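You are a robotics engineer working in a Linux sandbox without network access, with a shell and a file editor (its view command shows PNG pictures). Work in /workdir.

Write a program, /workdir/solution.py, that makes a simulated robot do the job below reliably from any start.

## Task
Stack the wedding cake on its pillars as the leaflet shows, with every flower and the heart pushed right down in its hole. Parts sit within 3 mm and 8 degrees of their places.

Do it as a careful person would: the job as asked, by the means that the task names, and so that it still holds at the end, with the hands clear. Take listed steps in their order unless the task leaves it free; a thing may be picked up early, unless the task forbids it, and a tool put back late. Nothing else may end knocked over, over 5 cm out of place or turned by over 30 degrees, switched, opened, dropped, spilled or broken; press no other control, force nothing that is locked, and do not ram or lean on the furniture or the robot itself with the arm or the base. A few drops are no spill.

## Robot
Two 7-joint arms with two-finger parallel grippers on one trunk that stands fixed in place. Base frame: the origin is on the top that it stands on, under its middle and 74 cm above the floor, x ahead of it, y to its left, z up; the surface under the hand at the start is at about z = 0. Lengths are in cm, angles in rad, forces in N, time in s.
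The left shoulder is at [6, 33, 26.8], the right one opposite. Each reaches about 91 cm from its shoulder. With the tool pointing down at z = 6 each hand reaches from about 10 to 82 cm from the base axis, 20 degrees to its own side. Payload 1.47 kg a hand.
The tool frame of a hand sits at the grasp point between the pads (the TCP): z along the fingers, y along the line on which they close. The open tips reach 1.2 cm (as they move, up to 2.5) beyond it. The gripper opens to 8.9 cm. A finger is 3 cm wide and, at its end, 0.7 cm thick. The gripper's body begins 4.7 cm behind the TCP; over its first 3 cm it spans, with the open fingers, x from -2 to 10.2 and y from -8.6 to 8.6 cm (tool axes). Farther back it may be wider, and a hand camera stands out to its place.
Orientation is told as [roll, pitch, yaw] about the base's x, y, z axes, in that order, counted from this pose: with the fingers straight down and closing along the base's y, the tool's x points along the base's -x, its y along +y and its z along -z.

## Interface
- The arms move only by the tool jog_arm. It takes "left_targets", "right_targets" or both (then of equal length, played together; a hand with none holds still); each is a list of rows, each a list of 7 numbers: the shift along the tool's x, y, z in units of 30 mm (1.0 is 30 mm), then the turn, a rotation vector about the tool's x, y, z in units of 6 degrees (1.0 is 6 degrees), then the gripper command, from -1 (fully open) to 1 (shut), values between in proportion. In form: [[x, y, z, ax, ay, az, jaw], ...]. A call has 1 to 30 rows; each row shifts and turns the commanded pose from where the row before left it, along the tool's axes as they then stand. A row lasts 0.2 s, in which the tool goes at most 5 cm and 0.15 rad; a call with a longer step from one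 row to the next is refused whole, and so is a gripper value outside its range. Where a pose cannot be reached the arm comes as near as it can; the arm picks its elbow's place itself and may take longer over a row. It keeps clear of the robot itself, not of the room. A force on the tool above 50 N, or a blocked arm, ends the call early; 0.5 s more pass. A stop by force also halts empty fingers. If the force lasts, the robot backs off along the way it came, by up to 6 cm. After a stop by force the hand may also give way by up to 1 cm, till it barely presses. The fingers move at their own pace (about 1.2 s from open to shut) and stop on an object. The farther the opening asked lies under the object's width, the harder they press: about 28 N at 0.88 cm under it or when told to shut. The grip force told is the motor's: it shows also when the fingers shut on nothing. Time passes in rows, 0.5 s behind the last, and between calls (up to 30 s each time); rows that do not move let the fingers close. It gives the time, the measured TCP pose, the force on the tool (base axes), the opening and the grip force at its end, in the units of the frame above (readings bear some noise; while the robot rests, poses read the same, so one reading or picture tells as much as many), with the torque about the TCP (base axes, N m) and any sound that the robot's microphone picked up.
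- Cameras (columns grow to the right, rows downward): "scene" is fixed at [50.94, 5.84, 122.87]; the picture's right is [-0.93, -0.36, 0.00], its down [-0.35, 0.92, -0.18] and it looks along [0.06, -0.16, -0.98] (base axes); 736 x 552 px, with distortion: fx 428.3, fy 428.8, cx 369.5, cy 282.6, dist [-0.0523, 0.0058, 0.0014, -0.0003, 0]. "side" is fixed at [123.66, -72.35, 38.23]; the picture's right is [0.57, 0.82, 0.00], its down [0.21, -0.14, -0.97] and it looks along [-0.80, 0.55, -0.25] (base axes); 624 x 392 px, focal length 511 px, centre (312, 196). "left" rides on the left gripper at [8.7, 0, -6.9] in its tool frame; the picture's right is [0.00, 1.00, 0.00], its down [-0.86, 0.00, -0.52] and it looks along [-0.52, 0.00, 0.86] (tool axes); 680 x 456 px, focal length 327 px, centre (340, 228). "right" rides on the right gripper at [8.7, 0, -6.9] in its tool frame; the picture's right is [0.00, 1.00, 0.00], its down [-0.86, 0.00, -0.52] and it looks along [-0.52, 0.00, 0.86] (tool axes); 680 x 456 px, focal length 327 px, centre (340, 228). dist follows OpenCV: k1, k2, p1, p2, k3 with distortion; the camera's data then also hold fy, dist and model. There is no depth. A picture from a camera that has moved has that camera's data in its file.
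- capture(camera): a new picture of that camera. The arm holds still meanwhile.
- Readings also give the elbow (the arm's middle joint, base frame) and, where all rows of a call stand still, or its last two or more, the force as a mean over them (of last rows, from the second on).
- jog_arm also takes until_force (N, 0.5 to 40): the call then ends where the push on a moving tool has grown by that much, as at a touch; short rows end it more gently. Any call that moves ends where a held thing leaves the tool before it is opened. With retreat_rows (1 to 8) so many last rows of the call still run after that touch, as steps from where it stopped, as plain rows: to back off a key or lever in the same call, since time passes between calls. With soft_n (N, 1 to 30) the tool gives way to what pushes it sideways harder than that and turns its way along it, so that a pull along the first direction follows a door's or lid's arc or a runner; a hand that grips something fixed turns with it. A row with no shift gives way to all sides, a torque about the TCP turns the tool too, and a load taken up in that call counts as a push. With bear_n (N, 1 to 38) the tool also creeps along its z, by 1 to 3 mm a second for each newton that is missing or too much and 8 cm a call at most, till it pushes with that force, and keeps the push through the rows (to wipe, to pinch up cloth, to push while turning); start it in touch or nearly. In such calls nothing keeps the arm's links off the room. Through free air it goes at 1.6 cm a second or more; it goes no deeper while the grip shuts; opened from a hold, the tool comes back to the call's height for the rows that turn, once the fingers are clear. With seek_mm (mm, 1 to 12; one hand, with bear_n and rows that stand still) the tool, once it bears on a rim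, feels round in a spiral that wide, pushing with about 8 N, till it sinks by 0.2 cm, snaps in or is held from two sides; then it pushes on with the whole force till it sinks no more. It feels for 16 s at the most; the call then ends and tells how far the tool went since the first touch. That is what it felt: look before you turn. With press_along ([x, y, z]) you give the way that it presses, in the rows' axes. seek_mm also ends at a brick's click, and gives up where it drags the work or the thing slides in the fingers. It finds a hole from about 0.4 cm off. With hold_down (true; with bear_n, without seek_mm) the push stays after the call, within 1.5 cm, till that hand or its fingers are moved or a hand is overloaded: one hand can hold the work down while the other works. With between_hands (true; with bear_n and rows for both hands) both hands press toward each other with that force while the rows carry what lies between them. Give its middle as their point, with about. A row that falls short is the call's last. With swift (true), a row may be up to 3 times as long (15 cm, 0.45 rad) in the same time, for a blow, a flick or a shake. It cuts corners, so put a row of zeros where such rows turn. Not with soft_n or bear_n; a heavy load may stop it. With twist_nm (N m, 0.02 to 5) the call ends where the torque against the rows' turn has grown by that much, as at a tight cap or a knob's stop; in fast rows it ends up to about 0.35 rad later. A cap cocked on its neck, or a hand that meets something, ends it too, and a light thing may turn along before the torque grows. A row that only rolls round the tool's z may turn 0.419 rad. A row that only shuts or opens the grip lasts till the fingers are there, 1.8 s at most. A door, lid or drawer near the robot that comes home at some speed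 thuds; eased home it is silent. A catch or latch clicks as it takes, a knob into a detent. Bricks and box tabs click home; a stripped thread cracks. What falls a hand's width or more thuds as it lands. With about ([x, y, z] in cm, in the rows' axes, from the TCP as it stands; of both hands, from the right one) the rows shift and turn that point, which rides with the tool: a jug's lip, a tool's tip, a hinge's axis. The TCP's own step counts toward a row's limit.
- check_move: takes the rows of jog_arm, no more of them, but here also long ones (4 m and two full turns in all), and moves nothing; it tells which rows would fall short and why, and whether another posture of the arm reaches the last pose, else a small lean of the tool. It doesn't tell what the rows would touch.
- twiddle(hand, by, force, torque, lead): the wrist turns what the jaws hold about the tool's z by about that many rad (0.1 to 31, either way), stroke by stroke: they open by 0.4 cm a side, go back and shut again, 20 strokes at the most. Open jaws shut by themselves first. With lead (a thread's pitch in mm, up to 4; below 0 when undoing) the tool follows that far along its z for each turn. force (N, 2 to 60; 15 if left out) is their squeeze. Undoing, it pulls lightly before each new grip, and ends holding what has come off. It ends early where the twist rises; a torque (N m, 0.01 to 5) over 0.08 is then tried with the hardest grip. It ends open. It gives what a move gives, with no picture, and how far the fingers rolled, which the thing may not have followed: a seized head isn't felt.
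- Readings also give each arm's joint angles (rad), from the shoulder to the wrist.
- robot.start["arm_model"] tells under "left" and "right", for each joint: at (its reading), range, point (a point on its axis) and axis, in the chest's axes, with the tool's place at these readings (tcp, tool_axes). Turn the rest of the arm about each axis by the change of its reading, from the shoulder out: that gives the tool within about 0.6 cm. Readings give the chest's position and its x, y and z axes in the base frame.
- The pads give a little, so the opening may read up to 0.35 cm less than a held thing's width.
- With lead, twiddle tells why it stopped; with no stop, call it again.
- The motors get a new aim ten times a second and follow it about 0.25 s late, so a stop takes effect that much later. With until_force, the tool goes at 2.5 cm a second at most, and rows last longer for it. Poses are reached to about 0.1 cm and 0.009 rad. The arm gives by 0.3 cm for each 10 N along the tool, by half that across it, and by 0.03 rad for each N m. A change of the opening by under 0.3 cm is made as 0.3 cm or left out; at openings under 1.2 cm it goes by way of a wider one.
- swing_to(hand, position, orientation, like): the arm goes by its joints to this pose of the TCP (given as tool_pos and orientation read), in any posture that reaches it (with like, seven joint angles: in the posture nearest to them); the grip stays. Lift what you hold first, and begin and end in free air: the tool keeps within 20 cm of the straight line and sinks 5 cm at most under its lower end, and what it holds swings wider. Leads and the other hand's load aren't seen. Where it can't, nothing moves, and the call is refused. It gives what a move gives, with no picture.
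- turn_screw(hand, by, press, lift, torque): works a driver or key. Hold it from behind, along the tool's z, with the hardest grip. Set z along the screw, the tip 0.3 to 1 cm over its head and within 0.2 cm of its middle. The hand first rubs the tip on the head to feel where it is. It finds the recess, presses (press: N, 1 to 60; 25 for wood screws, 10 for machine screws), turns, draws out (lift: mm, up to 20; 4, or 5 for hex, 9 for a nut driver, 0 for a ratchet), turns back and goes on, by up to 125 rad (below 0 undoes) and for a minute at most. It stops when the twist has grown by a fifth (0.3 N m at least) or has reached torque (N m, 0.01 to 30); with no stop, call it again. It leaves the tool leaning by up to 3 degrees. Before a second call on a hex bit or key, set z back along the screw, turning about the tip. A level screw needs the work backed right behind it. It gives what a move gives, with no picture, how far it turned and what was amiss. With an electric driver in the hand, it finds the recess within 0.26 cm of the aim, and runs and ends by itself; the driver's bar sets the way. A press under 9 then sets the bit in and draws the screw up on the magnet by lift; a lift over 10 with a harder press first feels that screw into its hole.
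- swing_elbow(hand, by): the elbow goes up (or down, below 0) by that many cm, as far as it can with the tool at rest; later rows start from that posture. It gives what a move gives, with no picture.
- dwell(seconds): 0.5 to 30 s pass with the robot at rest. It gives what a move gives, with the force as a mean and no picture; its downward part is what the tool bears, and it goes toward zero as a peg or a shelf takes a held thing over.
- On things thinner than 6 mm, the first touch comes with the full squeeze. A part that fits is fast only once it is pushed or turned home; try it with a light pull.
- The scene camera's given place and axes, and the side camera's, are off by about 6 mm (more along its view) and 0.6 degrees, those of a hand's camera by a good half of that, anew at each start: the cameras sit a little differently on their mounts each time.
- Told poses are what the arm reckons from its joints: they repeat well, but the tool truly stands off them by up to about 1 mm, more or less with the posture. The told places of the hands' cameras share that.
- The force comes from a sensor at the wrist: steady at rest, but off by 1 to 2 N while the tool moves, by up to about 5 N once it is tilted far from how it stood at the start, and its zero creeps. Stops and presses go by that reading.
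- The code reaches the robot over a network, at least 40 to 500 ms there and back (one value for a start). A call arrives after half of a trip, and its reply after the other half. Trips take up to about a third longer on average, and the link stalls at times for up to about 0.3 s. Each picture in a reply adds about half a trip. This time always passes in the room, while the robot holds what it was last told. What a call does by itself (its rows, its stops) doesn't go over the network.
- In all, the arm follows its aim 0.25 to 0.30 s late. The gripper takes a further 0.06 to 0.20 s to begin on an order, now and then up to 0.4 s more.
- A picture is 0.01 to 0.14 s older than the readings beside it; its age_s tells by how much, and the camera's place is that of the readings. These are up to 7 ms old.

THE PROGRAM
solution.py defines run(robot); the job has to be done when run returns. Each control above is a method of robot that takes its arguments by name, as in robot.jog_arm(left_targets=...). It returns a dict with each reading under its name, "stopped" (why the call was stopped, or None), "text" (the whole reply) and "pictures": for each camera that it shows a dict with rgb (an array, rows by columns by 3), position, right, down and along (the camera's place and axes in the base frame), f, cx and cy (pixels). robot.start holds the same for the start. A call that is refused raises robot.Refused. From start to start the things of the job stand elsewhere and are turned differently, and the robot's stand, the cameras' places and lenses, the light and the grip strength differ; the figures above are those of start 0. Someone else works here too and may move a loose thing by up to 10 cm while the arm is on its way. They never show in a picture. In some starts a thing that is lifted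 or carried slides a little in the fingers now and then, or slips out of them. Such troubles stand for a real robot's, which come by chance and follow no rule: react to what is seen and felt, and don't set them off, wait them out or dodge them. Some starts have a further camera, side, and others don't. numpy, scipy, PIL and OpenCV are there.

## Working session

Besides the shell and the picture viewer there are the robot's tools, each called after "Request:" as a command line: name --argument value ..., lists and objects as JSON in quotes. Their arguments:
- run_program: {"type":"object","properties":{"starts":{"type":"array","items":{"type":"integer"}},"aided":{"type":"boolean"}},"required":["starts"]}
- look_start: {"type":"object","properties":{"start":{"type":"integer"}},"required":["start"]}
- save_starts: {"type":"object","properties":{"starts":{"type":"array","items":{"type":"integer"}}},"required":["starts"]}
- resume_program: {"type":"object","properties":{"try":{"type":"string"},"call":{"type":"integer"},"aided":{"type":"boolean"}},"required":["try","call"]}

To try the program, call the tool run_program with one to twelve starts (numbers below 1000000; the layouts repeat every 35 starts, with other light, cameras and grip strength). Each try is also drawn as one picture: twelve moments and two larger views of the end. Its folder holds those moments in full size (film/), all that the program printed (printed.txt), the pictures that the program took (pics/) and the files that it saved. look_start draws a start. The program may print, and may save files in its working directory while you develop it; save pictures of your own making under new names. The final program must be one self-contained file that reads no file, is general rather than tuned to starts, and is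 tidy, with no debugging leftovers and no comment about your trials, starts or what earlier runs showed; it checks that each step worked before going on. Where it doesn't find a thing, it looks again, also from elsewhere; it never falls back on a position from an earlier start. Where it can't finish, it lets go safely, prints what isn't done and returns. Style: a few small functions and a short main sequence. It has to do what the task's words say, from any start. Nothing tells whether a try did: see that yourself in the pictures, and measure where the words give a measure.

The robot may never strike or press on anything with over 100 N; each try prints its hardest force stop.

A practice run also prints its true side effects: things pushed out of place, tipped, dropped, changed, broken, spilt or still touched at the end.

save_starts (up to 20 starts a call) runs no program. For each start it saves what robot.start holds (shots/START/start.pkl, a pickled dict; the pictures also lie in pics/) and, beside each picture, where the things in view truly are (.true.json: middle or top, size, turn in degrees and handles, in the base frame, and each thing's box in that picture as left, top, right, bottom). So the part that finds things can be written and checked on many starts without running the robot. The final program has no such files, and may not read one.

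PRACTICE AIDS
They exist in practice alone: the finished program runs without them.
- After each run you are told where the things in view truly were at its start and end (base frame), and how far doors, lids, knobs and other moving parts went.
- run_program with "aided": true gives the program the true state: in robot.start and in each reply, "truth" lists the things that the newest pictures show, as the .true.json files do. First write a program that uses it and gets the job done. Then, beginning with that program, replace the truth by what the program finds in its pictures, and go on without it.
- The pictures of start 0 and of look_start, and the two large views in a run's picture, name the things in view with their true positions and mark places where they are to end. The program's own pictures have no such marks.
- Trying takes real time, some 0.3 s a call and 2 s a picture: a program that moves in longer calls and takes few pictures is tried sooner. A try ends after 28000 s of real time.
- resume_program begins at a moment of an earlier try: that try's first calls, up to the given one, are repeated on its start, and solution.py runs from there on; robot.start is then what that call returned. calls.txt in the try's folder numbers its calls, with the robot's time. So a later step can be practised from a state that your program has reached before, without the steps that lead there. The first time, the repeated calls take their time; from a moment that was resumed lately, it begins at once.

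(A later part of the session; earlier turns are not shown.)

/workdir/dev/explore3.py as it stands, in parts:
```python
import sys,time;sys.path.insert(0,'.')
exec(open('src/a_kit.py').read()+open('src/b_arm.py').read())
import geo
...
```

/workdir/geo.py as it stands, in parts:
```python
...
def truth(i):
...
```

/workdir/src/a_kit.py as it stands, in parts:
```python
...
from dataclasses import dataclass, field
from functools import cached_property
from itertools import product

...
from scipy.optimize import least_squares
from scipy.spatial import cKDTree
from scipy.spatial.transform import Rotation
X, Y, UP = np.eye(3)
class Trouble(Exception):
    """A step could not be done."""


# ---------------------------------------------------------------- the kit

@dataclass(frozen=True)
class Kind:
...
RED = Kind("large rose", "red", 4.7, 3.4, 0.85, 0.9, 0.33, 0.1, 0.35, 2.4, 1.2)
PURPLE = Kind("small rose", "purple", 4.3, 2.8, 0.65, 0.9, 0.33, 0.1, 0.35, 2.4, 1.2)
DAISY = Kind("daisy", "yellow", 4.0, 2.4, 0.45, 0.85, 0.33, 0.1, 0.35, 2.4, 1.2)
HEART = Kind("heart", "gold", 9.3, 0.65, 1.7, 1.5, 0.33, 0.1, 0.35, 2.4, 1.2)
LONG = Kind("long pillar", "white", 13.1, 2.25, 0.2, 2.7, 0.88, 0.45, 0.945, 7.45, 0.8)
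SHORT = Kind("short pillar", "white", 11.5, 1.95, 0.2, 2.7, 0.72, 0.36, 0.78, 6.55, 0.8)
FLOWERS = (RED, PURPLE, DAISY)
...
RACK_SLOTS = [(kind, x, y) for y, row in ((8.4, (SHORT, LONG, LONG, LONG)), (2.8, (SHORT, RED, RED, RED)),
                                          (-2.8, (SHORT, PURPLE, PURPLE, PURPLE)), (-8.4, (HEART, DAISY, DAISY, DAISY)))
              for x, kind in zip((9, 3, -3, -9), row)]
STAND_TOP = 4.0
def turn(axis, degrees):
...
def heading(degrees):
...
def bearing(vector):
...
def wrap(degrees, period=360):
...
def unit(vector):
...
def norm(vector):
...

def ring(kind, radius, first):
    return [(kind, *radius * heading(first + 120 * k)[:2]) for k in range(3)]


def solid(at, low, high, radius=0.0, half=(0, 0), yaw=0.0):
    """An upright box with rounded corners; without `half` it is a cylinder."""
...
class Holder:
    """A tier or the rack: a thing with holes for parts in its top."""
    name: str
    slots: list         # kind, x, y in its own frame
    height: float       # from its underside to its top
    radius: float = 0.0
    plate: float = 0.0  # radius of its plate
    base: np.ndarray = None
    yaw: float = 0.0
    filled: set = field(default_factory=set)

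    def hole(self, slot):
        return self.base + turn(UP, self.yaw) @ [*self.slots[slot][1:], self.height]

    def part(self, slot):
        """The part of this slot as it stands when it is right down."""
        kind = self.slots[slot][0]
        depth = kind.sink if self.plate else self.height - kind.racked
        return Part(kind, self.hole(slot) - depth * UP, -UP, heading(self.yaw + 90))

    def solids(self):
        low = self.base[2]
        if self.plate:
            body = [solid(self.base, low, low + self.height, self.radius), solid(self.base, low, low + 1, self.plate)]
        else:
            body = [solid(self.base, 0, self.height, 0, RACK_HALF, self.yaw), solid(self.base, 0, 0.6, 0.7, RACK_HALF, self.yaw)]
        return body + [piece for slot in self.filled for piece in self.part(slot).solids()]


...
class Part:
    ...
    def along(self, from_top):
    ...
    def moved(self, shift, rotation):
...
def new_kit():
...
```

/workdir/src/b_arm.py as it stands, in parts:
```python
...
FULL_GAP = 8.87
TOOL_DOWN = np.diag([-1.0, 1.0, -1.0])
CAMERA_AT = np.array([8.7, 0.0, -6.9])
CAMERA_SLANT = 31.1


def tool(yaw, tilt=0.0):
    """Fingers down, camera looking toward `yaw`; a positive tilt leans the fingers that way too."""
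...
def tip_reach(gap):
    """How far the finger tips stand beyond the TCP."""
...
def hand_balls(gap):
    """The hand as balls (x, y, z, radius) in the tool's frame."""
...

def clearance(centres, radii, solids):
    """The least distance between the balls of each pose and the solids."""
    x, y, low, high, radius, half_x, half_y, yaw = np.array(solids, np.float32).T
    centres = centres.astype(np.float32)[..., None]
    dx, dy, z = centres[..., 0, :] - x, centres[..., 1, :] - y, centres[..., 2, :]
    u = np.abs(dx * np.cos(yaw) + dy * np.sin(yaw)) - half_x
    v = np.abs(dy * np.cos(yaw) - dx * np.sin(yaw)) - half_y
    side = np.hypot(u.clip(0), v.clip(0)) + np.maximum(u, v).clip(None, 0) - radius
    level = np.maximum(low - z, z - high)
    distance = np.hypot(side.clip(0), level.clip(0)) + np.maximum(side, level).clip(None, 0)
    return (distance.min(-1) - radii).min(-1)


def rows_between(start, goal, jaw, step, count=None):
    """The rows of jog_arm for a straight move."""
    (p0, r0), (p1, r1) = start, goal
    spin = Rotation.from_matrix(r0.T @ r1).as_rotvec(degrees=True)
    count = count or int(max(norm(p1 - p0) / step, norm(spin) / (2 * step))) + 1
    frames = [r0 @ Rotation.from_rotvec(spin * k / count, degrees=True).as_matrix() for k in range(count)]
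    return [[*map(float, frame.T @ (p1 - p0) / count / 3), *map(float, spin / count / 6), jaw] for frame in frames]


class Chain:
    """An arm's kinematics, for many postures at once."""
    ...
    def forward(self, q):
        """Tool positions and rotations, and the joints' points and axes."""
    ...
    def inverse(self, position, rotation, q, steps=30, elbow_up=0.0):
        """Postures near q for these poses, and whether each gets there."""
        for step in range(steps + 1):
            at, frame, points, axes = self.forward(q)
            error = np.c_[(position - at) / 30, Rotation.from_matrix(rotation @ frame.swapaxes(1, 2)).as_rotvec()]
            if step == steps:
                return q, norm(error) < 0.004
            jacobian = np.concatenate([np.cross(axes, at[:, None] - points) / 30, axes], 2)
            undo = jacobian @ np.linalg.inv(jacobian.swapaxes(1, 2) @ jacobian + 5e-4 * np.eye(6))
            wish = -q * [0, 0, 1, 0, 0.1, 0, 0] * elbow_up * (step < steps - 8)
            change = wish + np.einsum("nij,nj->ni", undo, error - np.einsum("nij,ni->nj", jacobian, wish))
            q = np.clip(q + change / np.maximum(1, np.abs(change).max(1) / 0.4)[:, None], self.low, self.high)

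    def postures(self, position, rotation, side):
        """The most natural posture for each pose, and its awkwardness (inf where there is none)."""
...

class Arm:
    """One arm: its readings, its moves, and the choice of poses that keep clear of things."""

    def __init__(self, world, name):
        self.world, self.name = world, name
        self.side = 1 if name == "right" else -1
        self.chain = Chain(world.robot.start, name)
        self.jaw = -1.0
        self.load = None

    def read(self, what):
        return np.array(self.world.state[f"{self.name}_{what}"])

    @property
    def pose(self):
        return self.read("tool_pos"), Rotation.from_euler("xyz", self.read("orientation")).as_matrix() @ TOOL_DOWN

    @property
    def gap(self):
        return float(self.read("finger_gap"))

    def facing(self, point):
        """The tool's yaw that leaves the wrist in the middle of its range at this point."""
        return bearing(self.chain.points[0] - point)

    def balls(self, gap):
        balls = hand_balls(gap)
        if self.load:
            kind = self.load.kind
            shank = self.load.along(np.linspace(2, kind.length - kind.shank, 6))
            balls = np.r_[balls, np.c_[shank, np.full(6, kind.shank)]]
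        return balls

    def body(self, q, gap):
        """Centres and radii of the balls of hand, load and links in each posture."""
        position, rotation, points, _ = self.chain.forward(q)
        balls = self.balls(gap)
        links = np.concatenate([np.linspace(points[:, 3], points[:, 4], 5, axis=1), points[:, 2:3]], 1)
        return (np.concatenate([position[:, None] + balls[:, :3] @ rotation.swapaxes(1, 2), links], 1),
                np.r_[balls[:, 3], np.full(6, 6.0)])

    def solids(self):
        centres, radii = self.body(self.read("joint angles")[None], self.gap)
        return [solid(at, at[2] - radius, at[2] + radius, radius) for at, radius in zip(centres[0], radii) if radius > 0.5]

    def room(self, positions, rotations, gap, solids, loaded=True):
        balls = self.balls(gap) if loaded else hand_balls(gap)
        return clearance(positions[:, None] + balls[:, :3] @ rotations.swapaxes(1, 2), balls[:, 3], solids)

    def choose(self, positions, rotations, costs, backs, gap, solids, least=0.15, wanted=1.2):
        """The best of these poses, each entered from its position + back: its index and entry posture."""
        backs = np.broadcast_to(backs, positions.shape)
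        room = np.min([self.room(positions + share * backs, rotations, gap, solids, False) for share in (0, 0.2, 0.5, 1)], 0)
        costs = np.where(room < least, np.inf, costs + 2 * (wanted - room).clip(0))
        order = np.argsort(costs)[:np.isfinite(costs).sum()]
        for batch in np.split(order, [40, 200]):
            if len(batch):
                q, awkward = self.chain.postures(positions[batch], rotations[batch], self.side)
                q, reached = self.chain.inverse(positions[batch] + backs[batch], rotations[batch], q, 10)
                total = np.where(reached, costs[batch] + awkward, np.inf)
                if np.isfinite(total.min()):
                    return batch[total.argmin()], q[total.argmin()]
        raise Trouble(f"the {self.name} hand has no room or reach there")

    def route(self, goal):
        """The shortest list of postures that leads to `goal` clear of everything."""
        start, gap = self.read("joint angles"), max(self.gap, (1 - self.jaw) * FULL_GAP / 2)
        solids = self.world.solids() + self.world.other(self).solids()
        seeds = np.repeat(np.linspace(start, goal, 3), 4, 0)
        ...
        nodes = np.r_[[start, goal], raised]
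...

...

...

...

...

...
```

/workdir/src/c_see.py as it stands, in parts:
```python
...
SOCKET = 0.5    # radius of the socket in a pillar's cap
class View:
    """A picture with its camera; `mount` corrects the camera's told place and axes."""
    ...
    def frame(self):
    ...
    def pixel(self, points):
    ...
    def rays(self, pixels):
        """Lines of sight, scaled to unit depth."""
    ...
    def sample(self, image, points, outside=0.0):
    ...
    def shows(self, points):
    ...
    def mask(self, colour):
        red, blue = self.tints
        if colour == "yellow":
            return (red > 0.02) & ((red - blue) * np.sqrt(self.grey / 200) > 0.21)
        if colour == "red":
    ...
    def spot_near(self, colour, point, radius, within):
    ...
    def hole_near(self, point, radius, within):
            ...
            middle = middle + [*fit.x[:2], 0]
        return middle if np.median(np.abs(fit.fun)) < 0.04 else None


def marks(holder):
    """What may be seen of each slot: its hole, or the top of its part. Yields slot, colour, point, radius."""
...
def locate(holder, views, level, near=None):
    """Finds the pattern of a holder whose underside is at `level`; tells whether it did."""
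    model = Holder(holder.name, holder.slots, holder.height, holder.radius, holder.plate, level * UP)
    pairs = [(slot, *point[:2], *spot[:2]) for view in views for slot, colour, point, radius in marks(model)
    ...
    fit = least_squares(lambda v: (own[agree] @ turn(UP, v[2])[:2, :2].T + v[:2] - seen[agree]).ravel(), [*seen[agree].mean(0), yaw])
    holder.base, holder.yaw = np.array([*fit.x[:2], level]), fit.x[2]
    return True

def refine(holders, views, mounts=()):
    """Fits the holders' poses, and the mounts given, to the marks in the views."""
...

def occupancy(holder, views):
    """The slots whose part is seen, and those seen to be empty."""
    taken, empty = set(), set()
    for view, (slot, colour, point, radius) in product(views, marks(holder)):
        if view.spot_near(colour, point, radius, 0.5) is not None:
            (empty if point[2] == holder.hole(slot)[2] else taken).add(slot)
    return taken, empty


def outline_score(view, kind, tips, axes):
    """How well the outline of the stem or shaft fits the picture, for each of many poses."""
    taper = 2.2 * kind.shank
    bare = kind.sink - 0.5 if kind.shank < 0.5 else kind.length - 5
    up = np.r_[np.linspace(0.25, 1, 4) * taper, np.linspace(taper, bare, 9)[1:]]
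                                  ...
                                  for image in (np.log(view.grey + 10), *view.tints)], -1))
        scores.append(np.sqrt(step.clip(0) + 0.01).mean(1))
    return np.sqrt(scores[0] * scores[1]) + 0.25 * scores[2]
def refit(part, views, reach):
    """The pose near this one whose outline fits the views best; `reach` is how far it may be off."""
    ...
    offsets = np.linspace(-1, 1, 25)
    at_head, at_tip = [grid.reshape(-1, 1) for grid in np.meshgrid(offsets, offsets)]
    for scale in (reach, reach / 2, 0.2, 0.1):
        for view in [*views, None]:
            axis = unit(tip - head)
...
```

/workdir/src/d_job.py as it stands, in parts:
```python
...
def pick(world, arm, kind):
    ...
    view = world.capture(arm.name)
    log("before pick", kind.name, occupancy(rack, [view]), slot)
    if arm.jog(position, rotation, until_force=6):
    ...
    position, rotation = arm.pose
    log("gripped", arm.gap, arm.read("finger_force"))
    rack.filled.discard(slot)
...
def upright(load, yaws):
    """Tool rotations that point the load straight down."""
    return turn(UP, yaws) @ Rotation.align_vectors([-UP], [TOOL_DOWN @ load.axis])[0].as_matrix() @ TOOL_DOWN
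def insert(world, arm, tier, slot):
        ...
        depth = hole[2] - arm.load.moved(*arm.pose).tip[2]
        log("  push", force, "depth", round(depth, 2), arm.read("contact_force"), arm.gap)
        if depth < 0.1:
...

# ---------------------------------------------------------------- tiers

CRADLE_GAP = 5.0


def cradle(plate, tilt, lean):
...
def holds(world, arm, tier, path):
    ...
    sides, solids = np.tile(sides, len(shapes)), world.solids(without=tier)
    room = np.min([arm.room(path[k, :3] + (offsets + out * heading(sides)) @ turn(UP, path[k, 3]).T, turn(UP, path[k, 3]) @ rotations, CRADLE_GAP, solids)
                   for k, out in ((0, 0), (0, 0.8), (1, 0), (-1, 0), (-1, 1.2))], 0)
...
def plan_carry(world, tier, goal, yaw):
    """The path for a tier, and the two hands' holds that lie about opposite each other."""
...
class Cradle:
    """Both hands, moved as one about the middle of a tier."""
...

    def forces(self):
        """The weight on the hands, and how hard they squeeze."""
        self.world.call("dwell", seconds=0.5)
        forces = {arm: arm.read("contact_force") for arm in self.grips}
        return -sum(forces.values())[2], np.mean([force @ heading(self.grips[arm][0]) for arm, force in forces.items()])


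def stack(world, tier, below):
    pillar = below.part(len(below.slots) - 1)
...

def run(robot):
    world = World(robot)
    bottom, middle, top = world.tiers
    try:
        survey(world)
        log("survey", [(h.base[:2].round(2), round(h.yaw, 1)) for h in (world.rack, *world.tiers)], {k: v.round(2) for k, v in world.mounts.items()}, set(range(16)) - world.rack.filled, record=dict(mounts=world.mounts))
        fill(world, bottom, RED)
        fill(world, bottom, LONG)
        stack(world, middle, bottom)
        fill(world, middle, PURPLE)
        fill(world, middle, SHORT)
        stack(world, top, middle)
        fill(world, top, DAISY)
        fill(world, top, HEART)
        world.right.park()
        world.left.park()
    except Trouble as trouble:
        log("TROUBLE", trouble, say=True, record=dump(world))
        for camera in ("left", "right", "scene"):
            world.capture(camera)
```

View /workdir/tmp/m.png

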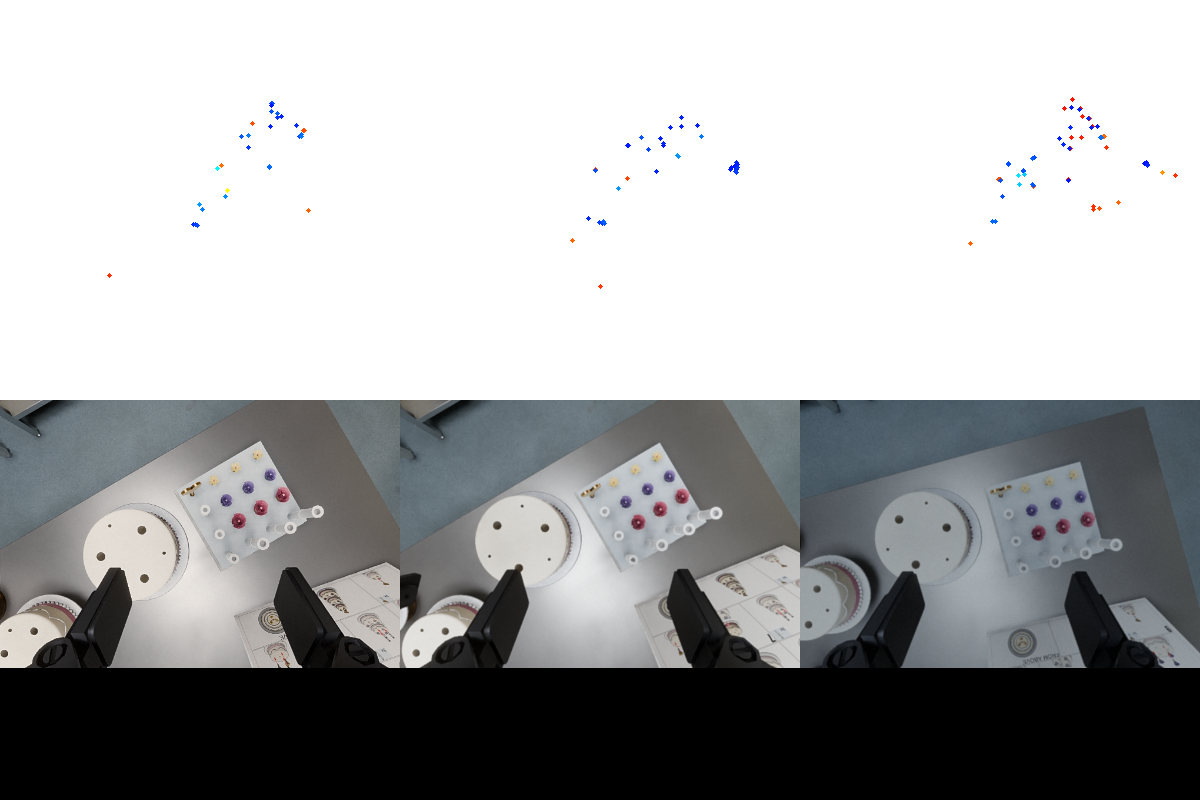

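```bash
cd /workdir && cp -r src tmp/src_v1 && python3 - <<'E'
import re
def sub(path, old, new, count=1):
    s=open(path).read(); assert old in s, (path, old[:60]); open(path,'w').write(s.replace(old,new,count))

# ---- kit
sub('src/a_kit.py','''    """A step could not be done."""
''','''    """A step could not be done."""


class Slip(Trouble):
    """The held part has left the hand."""
''')
sub('src/a_kit.py','''def ring(kind''','''def grid(*values):
    """Every combination of the values, as one array for each."""
    return [mesh.ravel().astype(float) for mesh in np.meshgrid(*values, indexing="ij")]


def ring(kind''')
sub('src/a_kit.py','''    yaw: float = 0.0
    filled''','''    yaw: float = 0.0
    front: float = 0.0  # the heart's direction in its own frame
    filled''')
sub('src/a_kit.py','heading(self.yaw + 90))','heading(self.yaw + self.front + 90))')
sub('src/a_kit.py','''    def part(self, slot):''','''    def slots_for(self, kind):
        return [slot for slot, (wanted, _, _) in enumerate(self.slots) if wanted is kind]

    def part(self, slot):''')

# ---- arm
s=open('src/b_arm.py').read()
head,_=s.split('class Arm:')
head=head.replace('''def clearance(centres, radii, solids):
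    """The least distance between the balls of each pose and the solids."""
    x, y, low, high, radius, half_x, half_y, yaw = np.array(solids, np.float32).T
    centres = centres.astype(np.float32)[..., None]
''','''def lowest(rotations, balls):
    """How far below the TCP the balls reach, for each rotation of the tool."""
    return (balls[:, 3] - rotations[..., 2, :] @ balls[:, :3].T).max(-1)


def clearance(centres, radii, solids):
    """The least distance between the balls of each pose and the solids."""
    x, y, low, high, radius, half_x, half_y, yaw = np.array(solids, np.float32).T
    centres = centres.astype(np.float32)[..., None]
''')
open('src/b_arm.py','w').write(head+'''class Arm:
    """One arm: its readings, its moves, and the choice of poses that keep clear of things."""

    def __init__(self, world, name):
        self.world, self.name = world, name
        self.side = 1 if name == "right" else -1
        self.chain = Chain(world.robot.start, name)
        self.shoulder = self.chain.points[0]
        self.asked = FULL_GAP
        self.load = None

    def read(self, what):
        return np.array(self.world.state[f"{self.name}_{what}"])

    @property
    def pose(self):
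        return self.read("tool_pos"), Rotation.from_euler("xyz", self.read("orientation")).as_matrix() @ TOOL_DOWN

    @property
    def gap(self):
        return float(self.read("finger_gap"))

    @property
    def jaw(self):
        return float(np.clip(1 - 2 * self.asked / FULL_GAP, -1, 1))

    def facing(self, point):
        """The tool's yaw that leaves the wrist in the middle of its range at this point."""
        return bearing(self.shoulder - point)

    def body(self, q):
        """Centres and radii of the balls of hand, load and links in each posture."""
        position, rotation, points, _ = self.chain.forward(q)
        balls = np.r_[hand_balls(self.gap), self.load.balls()] if self.load else hand_balls(self.gap)
        links = np.concatenate([np.linspace(points[:, 3], points[:, 4], 5, axis=1), points[:, 2:3]], 1)
        return (np.concatenate([position[:, None] + balls[:, :3] @ rotation.swapaxes(1, 2), links], 1),
                np.r_[balls[:, 3], np.full(6, 6.0)])

    def solids(self):
        (centres,), radii = self.body(self.read("joint angles")[None])
        balls = [*zip(centres, radii), ((centres[-1] + self.shoulder) / 2, 7)]
        return [solid(at, at[2] - radius, at[2] + radius, radius) for at, radius in balls if radius > 0.75]

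    def obstacles(self, without=None):
        return self.world.solids(without) + self.world.other(self).solids()

    def choose(self, positions, rotations, costs, back, gap, solids, least=0.1, wanted=1.2):
        """The best of these poses, each entered from `back` above it: its index and entry posture."""
        best, order = (np.inf,), np.argsort(costs)[:np.isfinite(costs).sum()]
        for batch in np.split(order, range(50, len(order), 100)):
            if not len(batch) or best[0] < costs[batch[0]] + 1:
                break
            room = np.min([hand_room(positions[batch] + rise * UP, rotations[batch], gap, solids) for rise in {0, back / 3, back}], 0)
            batch, room = batch[room > least], room[room > least]
            if len(batch):
                q, awkward = self.chain.postures(positions[batch], rotations[batch], self.side)
                links = clearance(self.body(q)[0][:, -6:], 6.0, solids)
                q, reached = self.chain.inverse(positions[batch] + back * UP, rotations[batch], q, 10)
                total = np.where(reached & (links > 0), costs[batch] + awkward + 2 * (wanted - np.minimum(room, links)).clip(0), np.inf)
                best = min(best, (total.min(), batch[total.argmin()], q[total.argmin()]), key=lambda option: option[0])
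        if np.isinf(best[0]):
            raise Trouble(f"the {self.name} hand has no room or reach there")
        return best[1:]

    def route(self, goal, refused):
        """The shortest list of postures that leads to `goal` clear of everything and of those refused."""
        start, solids, shares = self.read("joint angles"), self.obstacles(), np.linspace(0, 1, 17)
        seeds = np.repeat(np.linspace(start, goal, 3), 4, 0)
        position, rotation, _, _ = self.chain.forward(seeds)
        raised, _ = self.chain.inverse(position + np.outer(np.tile([5, 11, 19, 30], 3), UP), rotation, seeds, 12)
        drawn_in = np.array([[share * start[0] + (1 - share) * goal[0], -0.5, 0, 1.7, 0, 1.5, q[6]] for share, q in ((1, start), (0, goal))])
        nodes = np.array([start, goal] + [q for q in (*raised, *drawn_in) if all(norm(q - other) > 0.25 for other in refused)])
        room = clearance(*self.body(nodes), solids)

        @cache
        def lack(a, b):
            wanted = np.minimum(2.5, np.minimum(room[a] + 8 * shares if a == 0 else 9, room[b] + 8 * (1 - shares) if b == 1 else 9))
            return (wanted - clearance(*self.body(np.linspace(nodes[a], nodes[b], 17)), solids)).max().clip(0)

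        def length(path):
            return sum(0.5 + norm(nodes[a] - nodes[b]) for a, b in zip(path, path[1:]))

        best = (np.inf,)
        for path in sorted(((0, *via, 1) for count in (0, 1, 2) for via in permutations(np.flatnonzero(room[2:] > 1) + 2, count)), key=length):
            if length(path) < best[0]:
                lacks = [lack(*leg) for leg in zip(path, path[1:])]
                best = min(best, (length(path) + 4 * sum(lacks) if max(lacks) < 2 else np.inf, path))
        if np.isinf(best[0]):
            raise Trouble(f"the {self.name} hand finds no clear way")
        return nodes[list(best[1][1:])]

    def move(self, control, **arguments):
        """Makes one moving call; tells why it stopped, if it did."""
        stopped = self.world.call(control, **arguments)["stopped"] or ""
        if self.load and self.gap < self.asked + 0.15:
            part, self.load = self.load.moved(*self.pose), None
            raise Slip(f"a {part.kind.name} slipped out of the hand")
        return stopped

    def swing(self, q, pose=None, splits=2):
        """Goes to a posture by the joints; tells whether the robot agreed."""
        position, rotation = pose or [value[0] for value in self.chain.forward(q[None])[:2]]
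        orientation = Rotation.from_matrix(rotation @ TOOL_DOWN).as_euler("xyz")
        for _ in range(2):
            try:
                stopped = self.move("swing_to", hand=self.name, position=position.tolist(), orientation=orientation.tolist(), like=q.tolist())
            except self.world.robot.Refused:
                return splits and self.swing((q + self.read("joint angles")) / 2, None, splits - 1) and self.swing(q, pose, splits - 1)
            if EMPTIED not in stopped:
                break
        if stopped and norm(self.pose[0] - position) > 1:
            raise Trouble(f"the {self.name} arm was stopped on its way")
        return True

    def travel(self, position, rotation, q):
        """Goes to a pose round whatever is in the way."""
        refused = []
        while norm(self.pose[0] - position) > 0.3 or norm(q - self.read("joint angles")) > 0.1:
            *vias, goal = self.route(q, refused)
            blocked = next((via for via in vias if not self.swing(via)), None)
            if blocked is None and self.swing(goal, (position, rotation)):
                return
            refused.append(goal if blocked is None else blocked)
            if len(refused) > 2:
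                raise Trouble(f"the {self.name} arm cannot swing there")

    def jog(self, position, rotation=None, step=2.5, **guard):
        """Moves straight; tells whether it met something."""
        for _ in range(4):
            rows = rows_between(self.pose, (position, self.pose[1] if rotation is None else rotation), self.jaw, step)
            stopped = self.move("jog_arm", **{f"{self.name}_targets": rows[:30]}, **guard)
            if EMPTIED not in stopped and (stopped or len(rows) <= 30):
                break
        return bool(stopped)

    def rise(self, by):
        self.jog(self.pose[0] + by * UP)

    def fingers(self, gap):
        if abs(gap - self.asked) > 0.15:
            self.asked = gap
            while EMPTIED in self.move("jog_arm", **{f"{self.name}_targets": [[0.0] * 6 + [self.jaw]]}):
                pass

    def let_go(self, rise):
        self.load = None
        self.fingers(self.gap + SLACK)
        self.rise(rise)

    def aim_camera(self, at, distance, yaw, pitch):
        """Brings the hand's camera to look at a point, as nearly as it can from the way asked."""
        off_yaw, off_pitch, farther = grid(range(-90, 91, 15), (0, -12, 12, 25), (0, 6, 14))
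        rotations = tool(yaw + off_yaw, 90 - pitch - off_pitch - CAMERA_SLANT)
        sights = rotations @ turn(Y, -CAMERA_SLANT) @ UP
        positions = at - rotations @ CAMERA_AT - sights * (distance + farther)[:, None]
        solids = self.obstacles()
        hidden = clearance(at - sights[:, None] * np.arange(4, distance, 1.5)[:, None], 0.5, solids) < 0
        costs = np.abs(off_yaw) / 30 + np.abs(off_pitch) / 15 + farther / 8 + 2 * hidden
        best, q = self.choose(positions, rotations, costs, 0, self.gap, solids, 2, 3.5)
        self.travel(positions[best], rotations[best], q)

    def look(self, at, distance, twist=0, pitch=85):
        self.aim_camera(at, distance, self.facing(at) + twist, pitch)
        return self.world.capture(self.name)

    def park(self):
        """Goes up and out to its own side."""
        at, rotation = self.shoulder + [34, -self.side * 3, 12], tool(180)
        self.travel(at, rotation, self.chain.postures(at[None], rotation[None], self.side)[0][0])


''')
sub('src/b_arm.py','''def rows_between(''','''def hand_room(positions, rotations, gap, solids):
    balls = hand_balls(gap)
    return clearance(positions[:, None] + balls[:, :3] @ rotations.swapaxes(1, 2), balls[:, 3], solids)


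def rows_between(''')
sub('src/b_arm.py','''CAMERA_SLANT = 31.1
''','''CAMERA_SLANT = 31.1
SLACK = 1.2                 # how much wider than a part the fingers open
EMPTIED = "left the tool"   # a stop that may also come after letting go
''')
sub('src/a_kit.py','from functools import cached_property\nfrom itertools import product','from functools import cache, cached_property\nfrom itertools import combinations, permutations, product')
sub('src/a_kit.py','''    def solids(self):
        kind, top =''','''    def balls(self):
        kind = self.kind
        shank = self.along(np.linspace(2, kind.length - kind.shank, 6))
        return np.r_[np.c_[shank, np.full(6, kind.shank)], [[*self.head, 2.3 if kind is HEART else kind.width / 2]]]

    def solids(self):
        kind, top =''')

# ---- pictures
sub('src/c_see.py','''def marks(holder):''','''    def line_up(self, hole, radius):
        """Shifts the picture so that the hole near this point falls on it; tells whether there is one."""
        shifts = np.transpose(grid(*[np.linspace(-0.8, 0.8, 61)] * 2)) * self.focal / norm(hole - self.frame[0])
        spokes = heading(np.arange(0, 360, 20.0))
        inside, outside = (map_coordinates(np.log(self.grey + 10), (self.pixel(hole + r * spokes) + shifts[:, None]).T[::-1], order=1, mode="nearest")
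                           for r in (0.6 * radius, radius + 0.25))
        contrast = np.percentile(outside, 25, axis=0) - inside.mean(0)
        if contrast.max() < 0.2:
            return False
        self.centre = self.centre + np.average(shifts, 0, (contrast - 0.85 * contrast.max()).clip(0))
        return True

    def coloured(self, part):
        """The share of a flower's or the heart's head that shows its colour."""
        spokes = turn(unit(part.head - self.frame[0]), np.arange(0, 360, 30.0)) @ self.frame[1][:, 0]
        points = part.head + np.multiply.outer([0.2, 0.45, 0.7], spokes) * part.kind.width / 2
        return self.sample(np.float32(self.mask(part.kind.colour)), points).mean()

    def has(self, part):
        """Whether the part is seen to be at this pose."""
        if part.kind.colour != "white":
            return self.coloured(part) > 0.3
        return self.spot_near("dark", part.along(0), SOCKET, 0.5) is not None


def crossings(first, second, first_pixels, second_pixels):
    """Where pairs of lines of sight come nearest, and by how much they miss each other."""
    a, b, start, base = unit(first.rays(first_pixels)), unit(second.rays(second_pixels)), first.frame[0], second.frame[0] - first.frame[0]
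    normal = np.cross(a, b)
    s, t = ((np.cross(base, ray) * normal).sum(1) / (norm(normal) ** 2).clip(1e-9) for ray in (b, a))
    near, far = start + s[:, None] * a, start + base + t[:, None] * b
    return (near + far) / 2, np.where((s > 5) & (t > 5) & (norm(normal) > 0.12), norm(near - far), np.inf)


def textured_points(first, second):
    """Points on printed or patterned things that both views show."""
    (here, looks), (there, others) = (cv2.SIFT_create(contrastThreshold=0.015).detectAndCompute(np.uint8(view.grey), None) for view in (first, second))
    if min(len(here), len(there)) < 2:
        return np.zeros((0, 3))
    pairs = [(*here[best.queryIdx].pt, *there[best.trainIdx].pt) for best, next_best in cv2.BFMatcher().knnMatch(looks, others, 2)
             if best.distance < 0.75 * next_best.distance]
    points, miss = crossings(first, second, *np.split(np.reshape(pairs, (-1, 4)), 2, 1))
    points = points[miss < 0.6]
    return points[cKDTree(points).query_ball_point(points, 5, return_length=True) > 3]


def marks(holder):''')
s=open('src/c_see.py').read()
s=s.replace('''< 0.04 else None


    def line_up''','''< 0.04 else None

    def line_up''')
s=s.replace('''        if colour == "yellow":
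''','''        if colour in ("yellow", "gold"):
''')
s=s.replace('''    holder.base, holder.yaw = np.array([*fit.x[:2], level]), fit.x[2]
''','''    holder.base = np.array([*fit.x[:2], level])
    holder.yaw += wrap(fit.x[2] - holder.yaw, 120 if holder.plate else 360)
''')
s=s.replace('holder.radius, holder.plate, level * UP)','holder.radius, holder.plate, level * UP)')
i=s.index('def occupancy');j=s.index('def outline_score')
s=s[:i]+'''def occupancy(holder, views):
    """The slots whose part is seen, and the others whose hole is seen."""
    slots = range(len(holder.slots))
    taken = {slot for view, slot in product(views, slots) if view.has(holder.part(slot))}
    holes = {slot for view, slot in product(views, slots) if view.spot_near("dark", holder.hole(slot), holder.slots[slot][0].hole, 0.5) is not None}
    return taken, holes - taken


'''+s[j:]
s=s.replace("bare = kind.sink - 0.5 if kind.shank < 0.5 else kind.length - 5","bare = kind.sink - 0.5 if kind in FLOWERS else kind.length - 4")
s=s.replace("scores.append(np.sqrt(step.clip(0) + 0.01).mean(1))","scores.append(np.sqrt(step.clip(0, 0.5) + 0.01).mean(1))")
s=s.replace("at_head, at_tip = [grid.reshape(-1, 1) for grid in np.meshgrid(offsets, offsets)]","at_head, at_tip = np.array(grid(offsets, offsets))[..., None]")
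s=s.replace("        for view in [*views, None]:","        for view in views + [None] * (kind in FLOWERS):")
open('src/c_see.py','w').write(s)
E
cat > src/d_world.py <<'E'
# ---------------------------------------------------------------- the table and what stands on it

TABLE = solid((0, 0), -9, -1, 200)
POLE = [solid((0, 0), 0, 7.5, 5.2), solid((-3, 0), 7, 10, 0, (10, 2.8))] + [solid((1.5 - z / 4, 0), z - 5, z + 5, 3) for z in range(15, 70, 10)]
LOOKOUTS = {"right": [(56, -20), (48, -5), (62, -34), (36, -18)], "left": [(29, 14), (42, 2), (26, 28), (22, 4)]}


class World:
    """The robot, and what is known of the things before it."""

    def __init__(self, robot):
        self.robot, self.state = robot, dict(robot.start)
        self.left, self.right = Arm(self, "left"), Arm(self, "right")
        self.mounts = {camera: np.zeros(6) for camera in ("left", "right", "scene")}
        self.rack, self.tiers = new_kit()
        self.fixed = [TABLE, *POLE] + [solid(arm.shoulder, 0, arm.shoulder[2] + 5, 5.5) for arm in (self.left, self.right)]
        self.loose = []

    def call(self, control, **arguments):
        reply = getattr(self.robot, control)(**arguments)
        self.state.update(reply)
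        return reply

    def capture(self, camera):
        return View(camera, self.call("capture", camera=camera)["pictures"][camera], self.mounts[camera])

    def other(self, arm):
        return self.left if arm is self.right else self.right

    def solids(self, without=None):
        things = [holder for holder in (self.rack, *self.tiers) if holder.base is not None] + self.loose
        return self.fixed + [piece for thing in things if thing is not without for piece in thing.solids()]


def look_down(arm, x, y, height=52):
    return arm.look(np.array([x, y, 0.0]), height, pitch=90)


def locate_holders(world):
    """Finds the rack and the tiers from high up; gives the views."""
    bottom, middle, top = world.tiers
    views, levels = [], {world.rack: 0, bottom: 0, middle: STAND_TOP, top: STAND_TOP}
    for right, left in zip(LOOKOUTS["right"], LOOKOUTS["left"]):
        views += [look_down(world.right, *right), look_down(world.left, *left)]
        missing = [holder for holder in levels if not locate(holder, views, levels[holder])]
        if not missing:
            return views
    raise Trouble(f"the {missing[0].name} is not in sight")


def map_leaflet(world):
    """Notes whatever rises from the table on the right arm's side as something to keep clear of."""
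    x, y, _ = world.right.shoulder
    points = textured_points(*(look_down(world.right, x + ahead, y + aside, 58) for ahead, aside in ((40, -18), (36, -5))))
    points = points[(points[:, 2] > 2) & (clearance(points[:, None], 3, world.solids()) > 0)] if len(points) else points
    tops = {tuple(np.round(point[:2] / 4) * 4): point[2] for point in sorted(points, key=lambda point: point[2])}
    world.fixed += [solid(at, 0, height + 3, 4.5) for at, height in tops.items()]
    log("leaflet", len(points), len(tops), record=dict(points=points))


def survey(world):
    """Finds the things of the job, and from close views of them how the hand cameras sit."""
    rack, (bottom, middle, top) = world.rack, world.tiers
    views = locate_holders(world)
    rack.filled = set(range(len(RACK_SLOTS)))
    map_leaflet(world)
    for arm, sights in ((world.left, ((bottom, 0), (middle, 60), (middle, -60), (top, 0))), (world.right, ((bottom, -70), (bottom, 70), (rack, 0)))):
        views += [arm.look(holder.base + holder.height * UP, 30 if holder is rack else 23, twist) for holder, twist in sights]
    for _ in range(2):
        refine([rack, *world.tiers], views, [world.mounts["left"], world.mounts["right"]])
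    rack.filled -= occupancy(rack, views[-1:])[1]
    top.front = 60 * round((rack.yaw - top.yaw) / 60)


def remeasure(world, holder, arm):
    """Looks at a holder from above, and from elsewhere if need be; takes its pose anew and gives its occupancy."""
    for distance, twist in ((24, 0), (36, 50), (46, -50)):
        view = arm.look(holder.base + holder.height * UP, distance + 6 * (holder is world.rack), twist)
        if locate(holder, [view], holder.base[2], holder.base):
            refine([holder], [view])
            return occupancy(holder, [view])
    raise Trouble(f"the {holder.name} is not in sight")


E
cat > src/e_parts.py <<'E'
# ---------------------------------------------------------------- flowers, pillars and the heart

ENTRY = 4.5     # how far above a part the hand starts down


def grip_place(part):
    """Where to take a part as it stands or lies: distance from its top, width, and the fingers' reach past it."""
    kind, rise = part.kind, part.axis[2]
    if rise > 0.5:
        return kind.length - 3.6 * kind.shank, 2 * kind.shank, 0.7
    if rise < -0.8 or kind in FLOWERS:
        return kind.head, kind.width, kind.bite
    return 4.9 if kind is HEART else 2.2, 2 * kind.shank, 0.85


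def grasps(arm, part):
    """Tool positions, rotations and costs for taking a part. The slant is the angle from the fingers to its tip."""
    kind, (at, width, bite) = part.kind, grip_place(part)
    standing, inverted = part.axis[2] < -0.8, part.axis[2] > 0.5
    slants = (0, -12, 12, -24) if standing else np.r_[100:166:8, -100:-166:-8] if inverted else np.arange(-96, 33, 8)
    rolls = (0, 180) if standing and kind is HEART else np.arange(0, 360, 15)
    roll, slant, offset, share = grid(rolls, slants, (0,) if standing else (0, -0.8, 0.8), (1,) if standing else (1, 0.75, 0.4))
    across = unit(np.cross(part.axis, np.cross(part.face, part.axis) if standing else UP + 0.05 * X))
    rotations = turn(part.axis, roll) @ np.transpose([np.cross(across, part.axis), across, part.axis]) @ turn(Y, -slant)
    positions = part.along(at) - np.einsum("nij,nj->ni", rotations, np.c_[offset, 0 * offset, tip_reach(width) - share * bite])
    sine, cosine = np.sin(np.radians(slant)), np.cos(np.radians(slant))
    if inverted:
        costs = np.abs(np.abs(slant) - 112) / 20 + np.where(offset * sine < 0, 0, np.inf)
    else:
        overhang = share * bite * cosine + 1.5 * np.abs(sine) - offset * sine
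        costs = np.abs(slant) / 60 + ((slant < -18) & (slant > -66)) + np.abs(offset) / 2 + (at + overhang + kind.sink - kind.length).clip(0)
        costs += standing * np.abs(slant) / 12
    costs += 2.5 * (1 - share) + 3 * np.abs(rotations[:, 2, 1]) + np.abs(wrap(bearing(rotations[:, :, 1]) - 270)) / 180
    usable = (positions[:, 2] > lowest(rotations, hand_balls(width)) + 0.15) & (rotations[:, 2, 2] < -0.2) & (np.abs(rotations[:, 2, 1]) < 0.5)
    return positions[usable], rotations[usable], costs[usable]


def pick(world, arm, part, solids):
    """Takes a part and lifts it clear, unless it is no longer there."""
    kind, (at, width, _) = part.kind, grip_place(part)
    positions, rotations, costs = grasps(arm, part)
    best, q = arm.choose(positions, rotations, costs, ENTRY, width + SLACK, solids)
    arm.fingers(width + SLACK)
    arm.travel(positions[best] + ENTRY * UP, rotations[best], q)
    view = world.capture(arm.name)
    log("before pick", kind.name, "seen", view.has(part), round(view.coloured(part), 2), "cost", costs[best].round(2), "axis", (part.axis @ rotations[best]).round(2),
        "z", rotations[best][:, 2].round(2), record=dict(part=part, pose=arm.pose))
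    if not view.has(part):
        raise Trouble(f"a {kind.name} is not where it was")
    if arm.jog(positions[best], rotations[best], until_force=5) and arm.pose[0][2] > positions[best][2] + 0.3:
        arm.rise(ENTRY)
        raise Trouble(f"the hand met something above a {kind.name}")
    arm.fingers(width - (0.7 if kind in FLOWERS else 1.2))
    log("  gripped", arm.gap, arm.read("finger_force"), arm.read("contact_force"))
    if not max(arm.asked, 0) + 0.25 < arm.gap < width + 0.6:
        arm.let_go(ENTRY)
        raise Trouble(f"the fingers did not get hold of a {kind.name}")
    position, rotation = arm.pose
    arm.load = part.moved(-rotation.T @ position, rotation.T)
    arm.load.tip[1] -= arm.load.along(at)[1]


def take(world, arm, kind):
    """Gets a part of this kind into the hand: from the rack, or else from wherever it lies."""
    rack = world.rack
    slot = next((slot for slot in rack.slots_for(kind) if slot in rack.filled), None)
    if slot is None or any(part.kind is kind for part in world.loose):
        part = find(world, arm, kind)
        pick(world, arm, part, arm.obstacles(part))
        world.loose.remove(part)
    else:
        rack.filled.remove(slot)
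        solids = arm.obstacles()
        rack.filled.add(slot)
        pick(world, arm, rack.part(slot), solids)
        rack.filled.remove(slot)
    arm.rise(5.3)


def free_places(world):
    """Places on the table with room around them, between things that are known to stand on it."""
    known = [holder.base[:2] for holder in (world.rack, *world.tiers)] + [world.right.shoulder[:2]]
    places = np.transpose(grid(range(10, 80, 4), range(-50, 30, 4), [5]))
    places = places[Delaunay(known).find_simplex(places[:, :2]) >= 0]
    room = clearance(places[:, None], 0, world.solids()[1:])
    return places[np.argsort(-room)[:4]] * [1, 1, 0]


def lay_down(world, arm):
    """Puts the held part on its side at a free place."""
    load, places = arm.load, free_places(world)
    place, yaw, tilt = grid(range(len(places)), range(0, 360, 30), range(-72, 29, 5))
    rotations = tool(yaw, tilt)
    rise = (rotations @ load.axis)[:, 2]
    rest = lowest(rotations, load.balls())
    height = np.maximum(rest, lowest(rotations, hand_balls(arm.gap))) + 0.15
    positions = places[place.astype(int)] - (rotations @ load.head) * [1, 1, 0] + np.outer(height, UP)
    outward = np.abs(wrap(bearing(rotations @ load.axis) - arm.facing(positions) - 180))
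    costs = np.where((rise < 0.25) & (rise > -0.5), 6 * np.abs(rise + 0.1) + height - rest + outward / 120 + place / 4, np.inf)
    best, q = arm.choose(positions, rotations, costs, ENTRY, arm.gap + SLACK, arm.obstacles(), wanted=3)
    arm.travel(positions[best] + ENTRY * UP, rotations[best], q)
    arm.jog(positions[best], rotations[best], until_force=3)
    world.loose.append(load.moved(*arm.pose))
    log("laid down", world.loose[-1].head.round(1), world.loose[-1].axis.round(2), "tilt", tilt[best], "drop", (height - rest)[best].round(2))
    arm.let_go(ENTRY + 1)


def upright(load, yaws):
    """Tool rotations that point the load straight down."""
    return turn(UP, yaws) @ Rotation.align_vectors([-UP], [TOOL_DOWN @ load.axis])[0].as_matrix() @ TOOL_DOWN


def free_length(arm):
    """How deep the held part can go into a tier before the fingers come down on it."""
    fingers, rotation = hand_balls(arm.gap), upright(arm.load, 0)
    return min(arm.load.kind.sink, -(rotation @ arm.load.tip)[2] - lowest(rotation, fingers[fingers[:, 2] > -3]) - 0.2)


def hover_over(world, arm, seat):
    """Brings the held part upright over its hole; gives the tool's yaw."""
    load, kind, depth = arm.load, seat.kind, free_length(arm)
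    yaws, costs = np.arange(0, 360, 15.0), 0
    if kind is HEART:
        yaws = bearing(seat.face) - bearing(upright(load, 0) @ load.face) + np.arange(0, 360, 60.0)
        costs = np.tile([0, 2, 2], 2)
    rotations = upright(load, yaws)
    positions = seat.tip + (kind.sink - depth) * UP - rotations @ load.tip
    back = depth + (1.6 if kind.shank < 0.5 else 3.8)
    costs = costs + np.abs(wrap(yaws - 180)) / 180 + (wrap(yaws, 180) / 50) ** 2
    best, q = arm.choose(positions, rotations, costs, back, arm.gap + SLACK, arm.obstacles())
    arm.travel(positions[best] + back * UP, rotations[best], q)
    return yaws[best]


def watch(world, point, twist=0):
    """Sets the left camera to see a point from the side."""
    world.left.aim_camera(point + 2 * UP, 27, twist - 90, 22)


def sight_load(world, arm, hole):
    """The pose of the held part in the hand, from two pictures that are each lined up on the hole below it."""
    position, rotation = arm.pose
    part, views = arm.load.moved(position, rotation), []
    for camera, twist in ((arm.name, None), ("left", None), ("left", 45), ("left", -45), ("left", 0)):
        if twist is not None:
            watch(world, hole, twist)
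        view = world.capture(camera)
        aside = np.cross(part.axis, unit(part.tip - view.frame[0]))
        if norm(aside) > 0.3 and view.shows(np.array([hole, part.tip])).all() and view.line_up(hole, part.kind.hole):
            for other, other_aside in views:
                if norm(np.cross(unit(aside), unit(other_aside))) > 0.55:
                    fit = refit(part, [other, view], 1.5)
                    log("sight", part.kind.name, "tip", ((fit.tip - part.tip) @ rotation).round(2), "head", ((fit.head - part.head) @ rotation).round(2),
                        [((v.centre - [340, 228]) / 327 * norm(hole - v.frame[0])).round(2) for v in (other, view)], "gap", arm.gap,
                        record=dict(load=arm.load, pose=arm.pose, hole=hole, fit=fit))
                    return fit.moved(-rotation.T @ position, rotation.T)
            views.append((view, aside))
        else:
            log("  view unusable", camera, twist, norm(aside).round(2))
    raise Trouble(f"the hole for a {part.kind.name} is not in sight")


def push_in(arm, hole, yaw):
    """Feeds the held part into its hole, and draws it out again if it sticks; gives how deep it is in."""
    kind, rotation, free, above = arm.load.kind, upright(arm.load, yaw), free_length(arm), arm.pose[0][2]
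    at_mouth = hole - rotation @ arm.load.tip
    arm.jog(at_mouth + (0.5 if kind in FLOWERS else 1.0) * UP, rotation)
    for force in (3, 6, 10):
        met = arm.jog(at_mouth - (free + 0.5 * (free == kind.sink)) * UP, rotation, step=0.45, until_force=force)
        depth = at_mouth[2] - arm.pose[0][2]
        log("  push", force, "depth", round(depth, 2), "of", round(free, 2), met, arm.read("contact_force"), arm.gap)
        if depth > free - 0.15 or depth < 0.2 or (force > 3 and depth < 1):
            break
    if depth < 0.5 * kind.sink:
        arm.rise(above - arm.pose[0][2])
    return depth


def press(world, arm, seat):
    """Pushes a part right down with the shut fingers, and feels that it is there."""
    top = seat.along(0) + tip_reach(0.3) * UP
    yaws = np.arange(0, 360, 30.0)
    rotations, solids = tool(yaws), [piece for piece in arm.obstacles() if piece not in seat.solids()]
    best, q = arm.choose(np.tile(top, (len(yaws), 1)), rotations, np.abs(wrap(yaws - bearing(arm.pose[1][:, 1]) + 90)) / 90, 3, 0.3, solids)
    arm.fingers(0.3)
    arm.travel(top + 3 * UP, rotations[best], q)
    for force in (4, 10):
        arm.jog(top - 0.6 * UP, rotations[best], step=0.4, until_force=force)
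        proud = arm.pose[0][2] - top[2]
        log("  press", force, "proud", round(proud, 2))
        if proud < 0.15:
            break
    arm.rise(3 + proud)
    return abs(proud) < 0.3


def insert(world, arm, tier, slot):
    """Puts the held part into its hole, right down."""
    seat, hole = tier.part(slot), tier.hole(slot)
    for _ in range(5):
        yaw = hover_over(world, arm, seat)
        expected, arm.load = arm.load, sight_load(world, arm, hole)
        if norm(arm.load.tip - expected.tip) < 0.6 and (depth := push_in(arm, hole, yaw)) >= 0.5 * seat.kind.sink:
            break
    else:
        raise Trouble(f"a {seat.kind.name} does not go into its hole")
    arm.let_go(ENTRY)
    tier.filled.add(slot)
    view = world.capture(arm.name)
    log("  after", view.has(seat), round(view.coloured(seat), 2))
    if not (depth > seat.kind.sink - 0.15 and view.has(seat) or press(world, arm, seat)):
        tier.filled.remove(slot)
        raise Trouble(f"a {seat.kind.name} is not right down in its hole")


def fill(world, tier, kind):
    """Sets all parts of a kind into a tier, beginning farthest from the watching left hand."""
    arm = world.right
    for slot in sorted(tier.slots_for(kind), key=lambda slot: tier.hole(slot)[1]):
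        for attempt in range(5):
            try:
                if not arm.load:
                    take(world, arm, kind)
                if arm.load.axis[2] < -0.15 or free_length(arm) < 0.55 * kind.sink:
                    lay_down(world, arm)
                    continue
                insert(world, arm, tier, slot)
                break
            except Trouble as trouble:
                log("RETRY", repr(trouble), say=True, record=dump(world))
                recover(world, arm, tier, kind, trouble)
        else:
            raise Trouble(f"a {kind.name} could not be set into the {tier.name}")


def recover(world, arm, tier, kind, trouble):
    taken, empty = remeasure(world, world.rack, arm)
    world.rack.filled = (world.rack.filled | taken) - empty
    remeasure(world, tier, arm)


E
python3 - <<'E'
s=open('/workdir/src/d_job.py').read()
i=s.index('# ---------------------------------------------------------------- tiers');j=s.index('def stack(')
t=s[i:j]
t=t.replace("arm.room(","hand_room(")
t=t.replace('''    def forces(self):
        """The weight on the hands, and how hard they squeeze."""
        self.world.call("dwell", seconds=0.5)
        forces = {arm: arm.read("contact_force") for arm in self.grips}
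        return -sum(forces.values())[2], np.mean([force @ heading(self.grips[arm][0]) for arm, force in forces.items()])
''','''    def weight(self):
        self.world.call("dwell", seconds=0.5)
        log("  forces", [arm.read("contact_force") for arm in self.grips])
        return -sum(arm.read("contact_force")[2] for arm in self.grips)
''')
t+='''def reach_for(world, tier, below):
    """Brings both hands over the rim of a tier; gives its path and the hands."""
    goal = np.array([*below.base[:2], below.part(len(below.slots) - 1).along(0)[2]])
    for _ in range(3):
        path, grips = plan_carry(world, tier, goal, below.yaw)
        log("carry", tier.name, tier.base, "spin", path[-1, 3], [(side, q.round(1)) for side, _, rotation, q in grips.values()])
        for arm, (side, offset, rotation, q) in grips.items():
            arm.fingers(CRADLE_GAP)
            arm.travel(tier.base + offset + 0.8 * heading(side) + 10 * UP, rotation, q)
        if len(occupancy(tier, [world.capture(arm.name) for arm in grips])[1]) >= 3:
            return path, Cradle(world, grips)
        world.right.park()
        remeasure(world, tier, world.left)
    raise Trouble(f"the {tier.name} is not where it was")


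def set_down(hands, station, weight):
    """Lowers the tier, feeling round until the pegs under its plate sink into the pillars."""
    for offset in [np.zeros(3), *0.4 * heading(np.arange(0, 360, 60.0))]:
        there = station + [*offset, 0]
        hands.move([there + [0, 0, 1.3, 0]], SQUEEZE, 0.5)
        free = hands.weight()
        hands.move([there + [0, 0, 0.5, 0]], SQUEEZE, 0.3)
        if hands.weight() > free - 0.6 * weight:
            hands.move([there - [0, 0, 0.2, 0]], SQUEEZE, 0.3)
            return there
        log("PEGS missed", offset, say=True)
        hands.move([there + [0, 0, 1.3, 0]], SQUEEZE, 0.5)
    raise Trouble("the plate's pegs do not find the pillars")


def stack(world, tier, below):
    """Carries a tier from its stand onto the pillars of the one below."""
    taken, _ = remeasure(world, below, world.right)
    log("below", below.base, below.yaw, taken)
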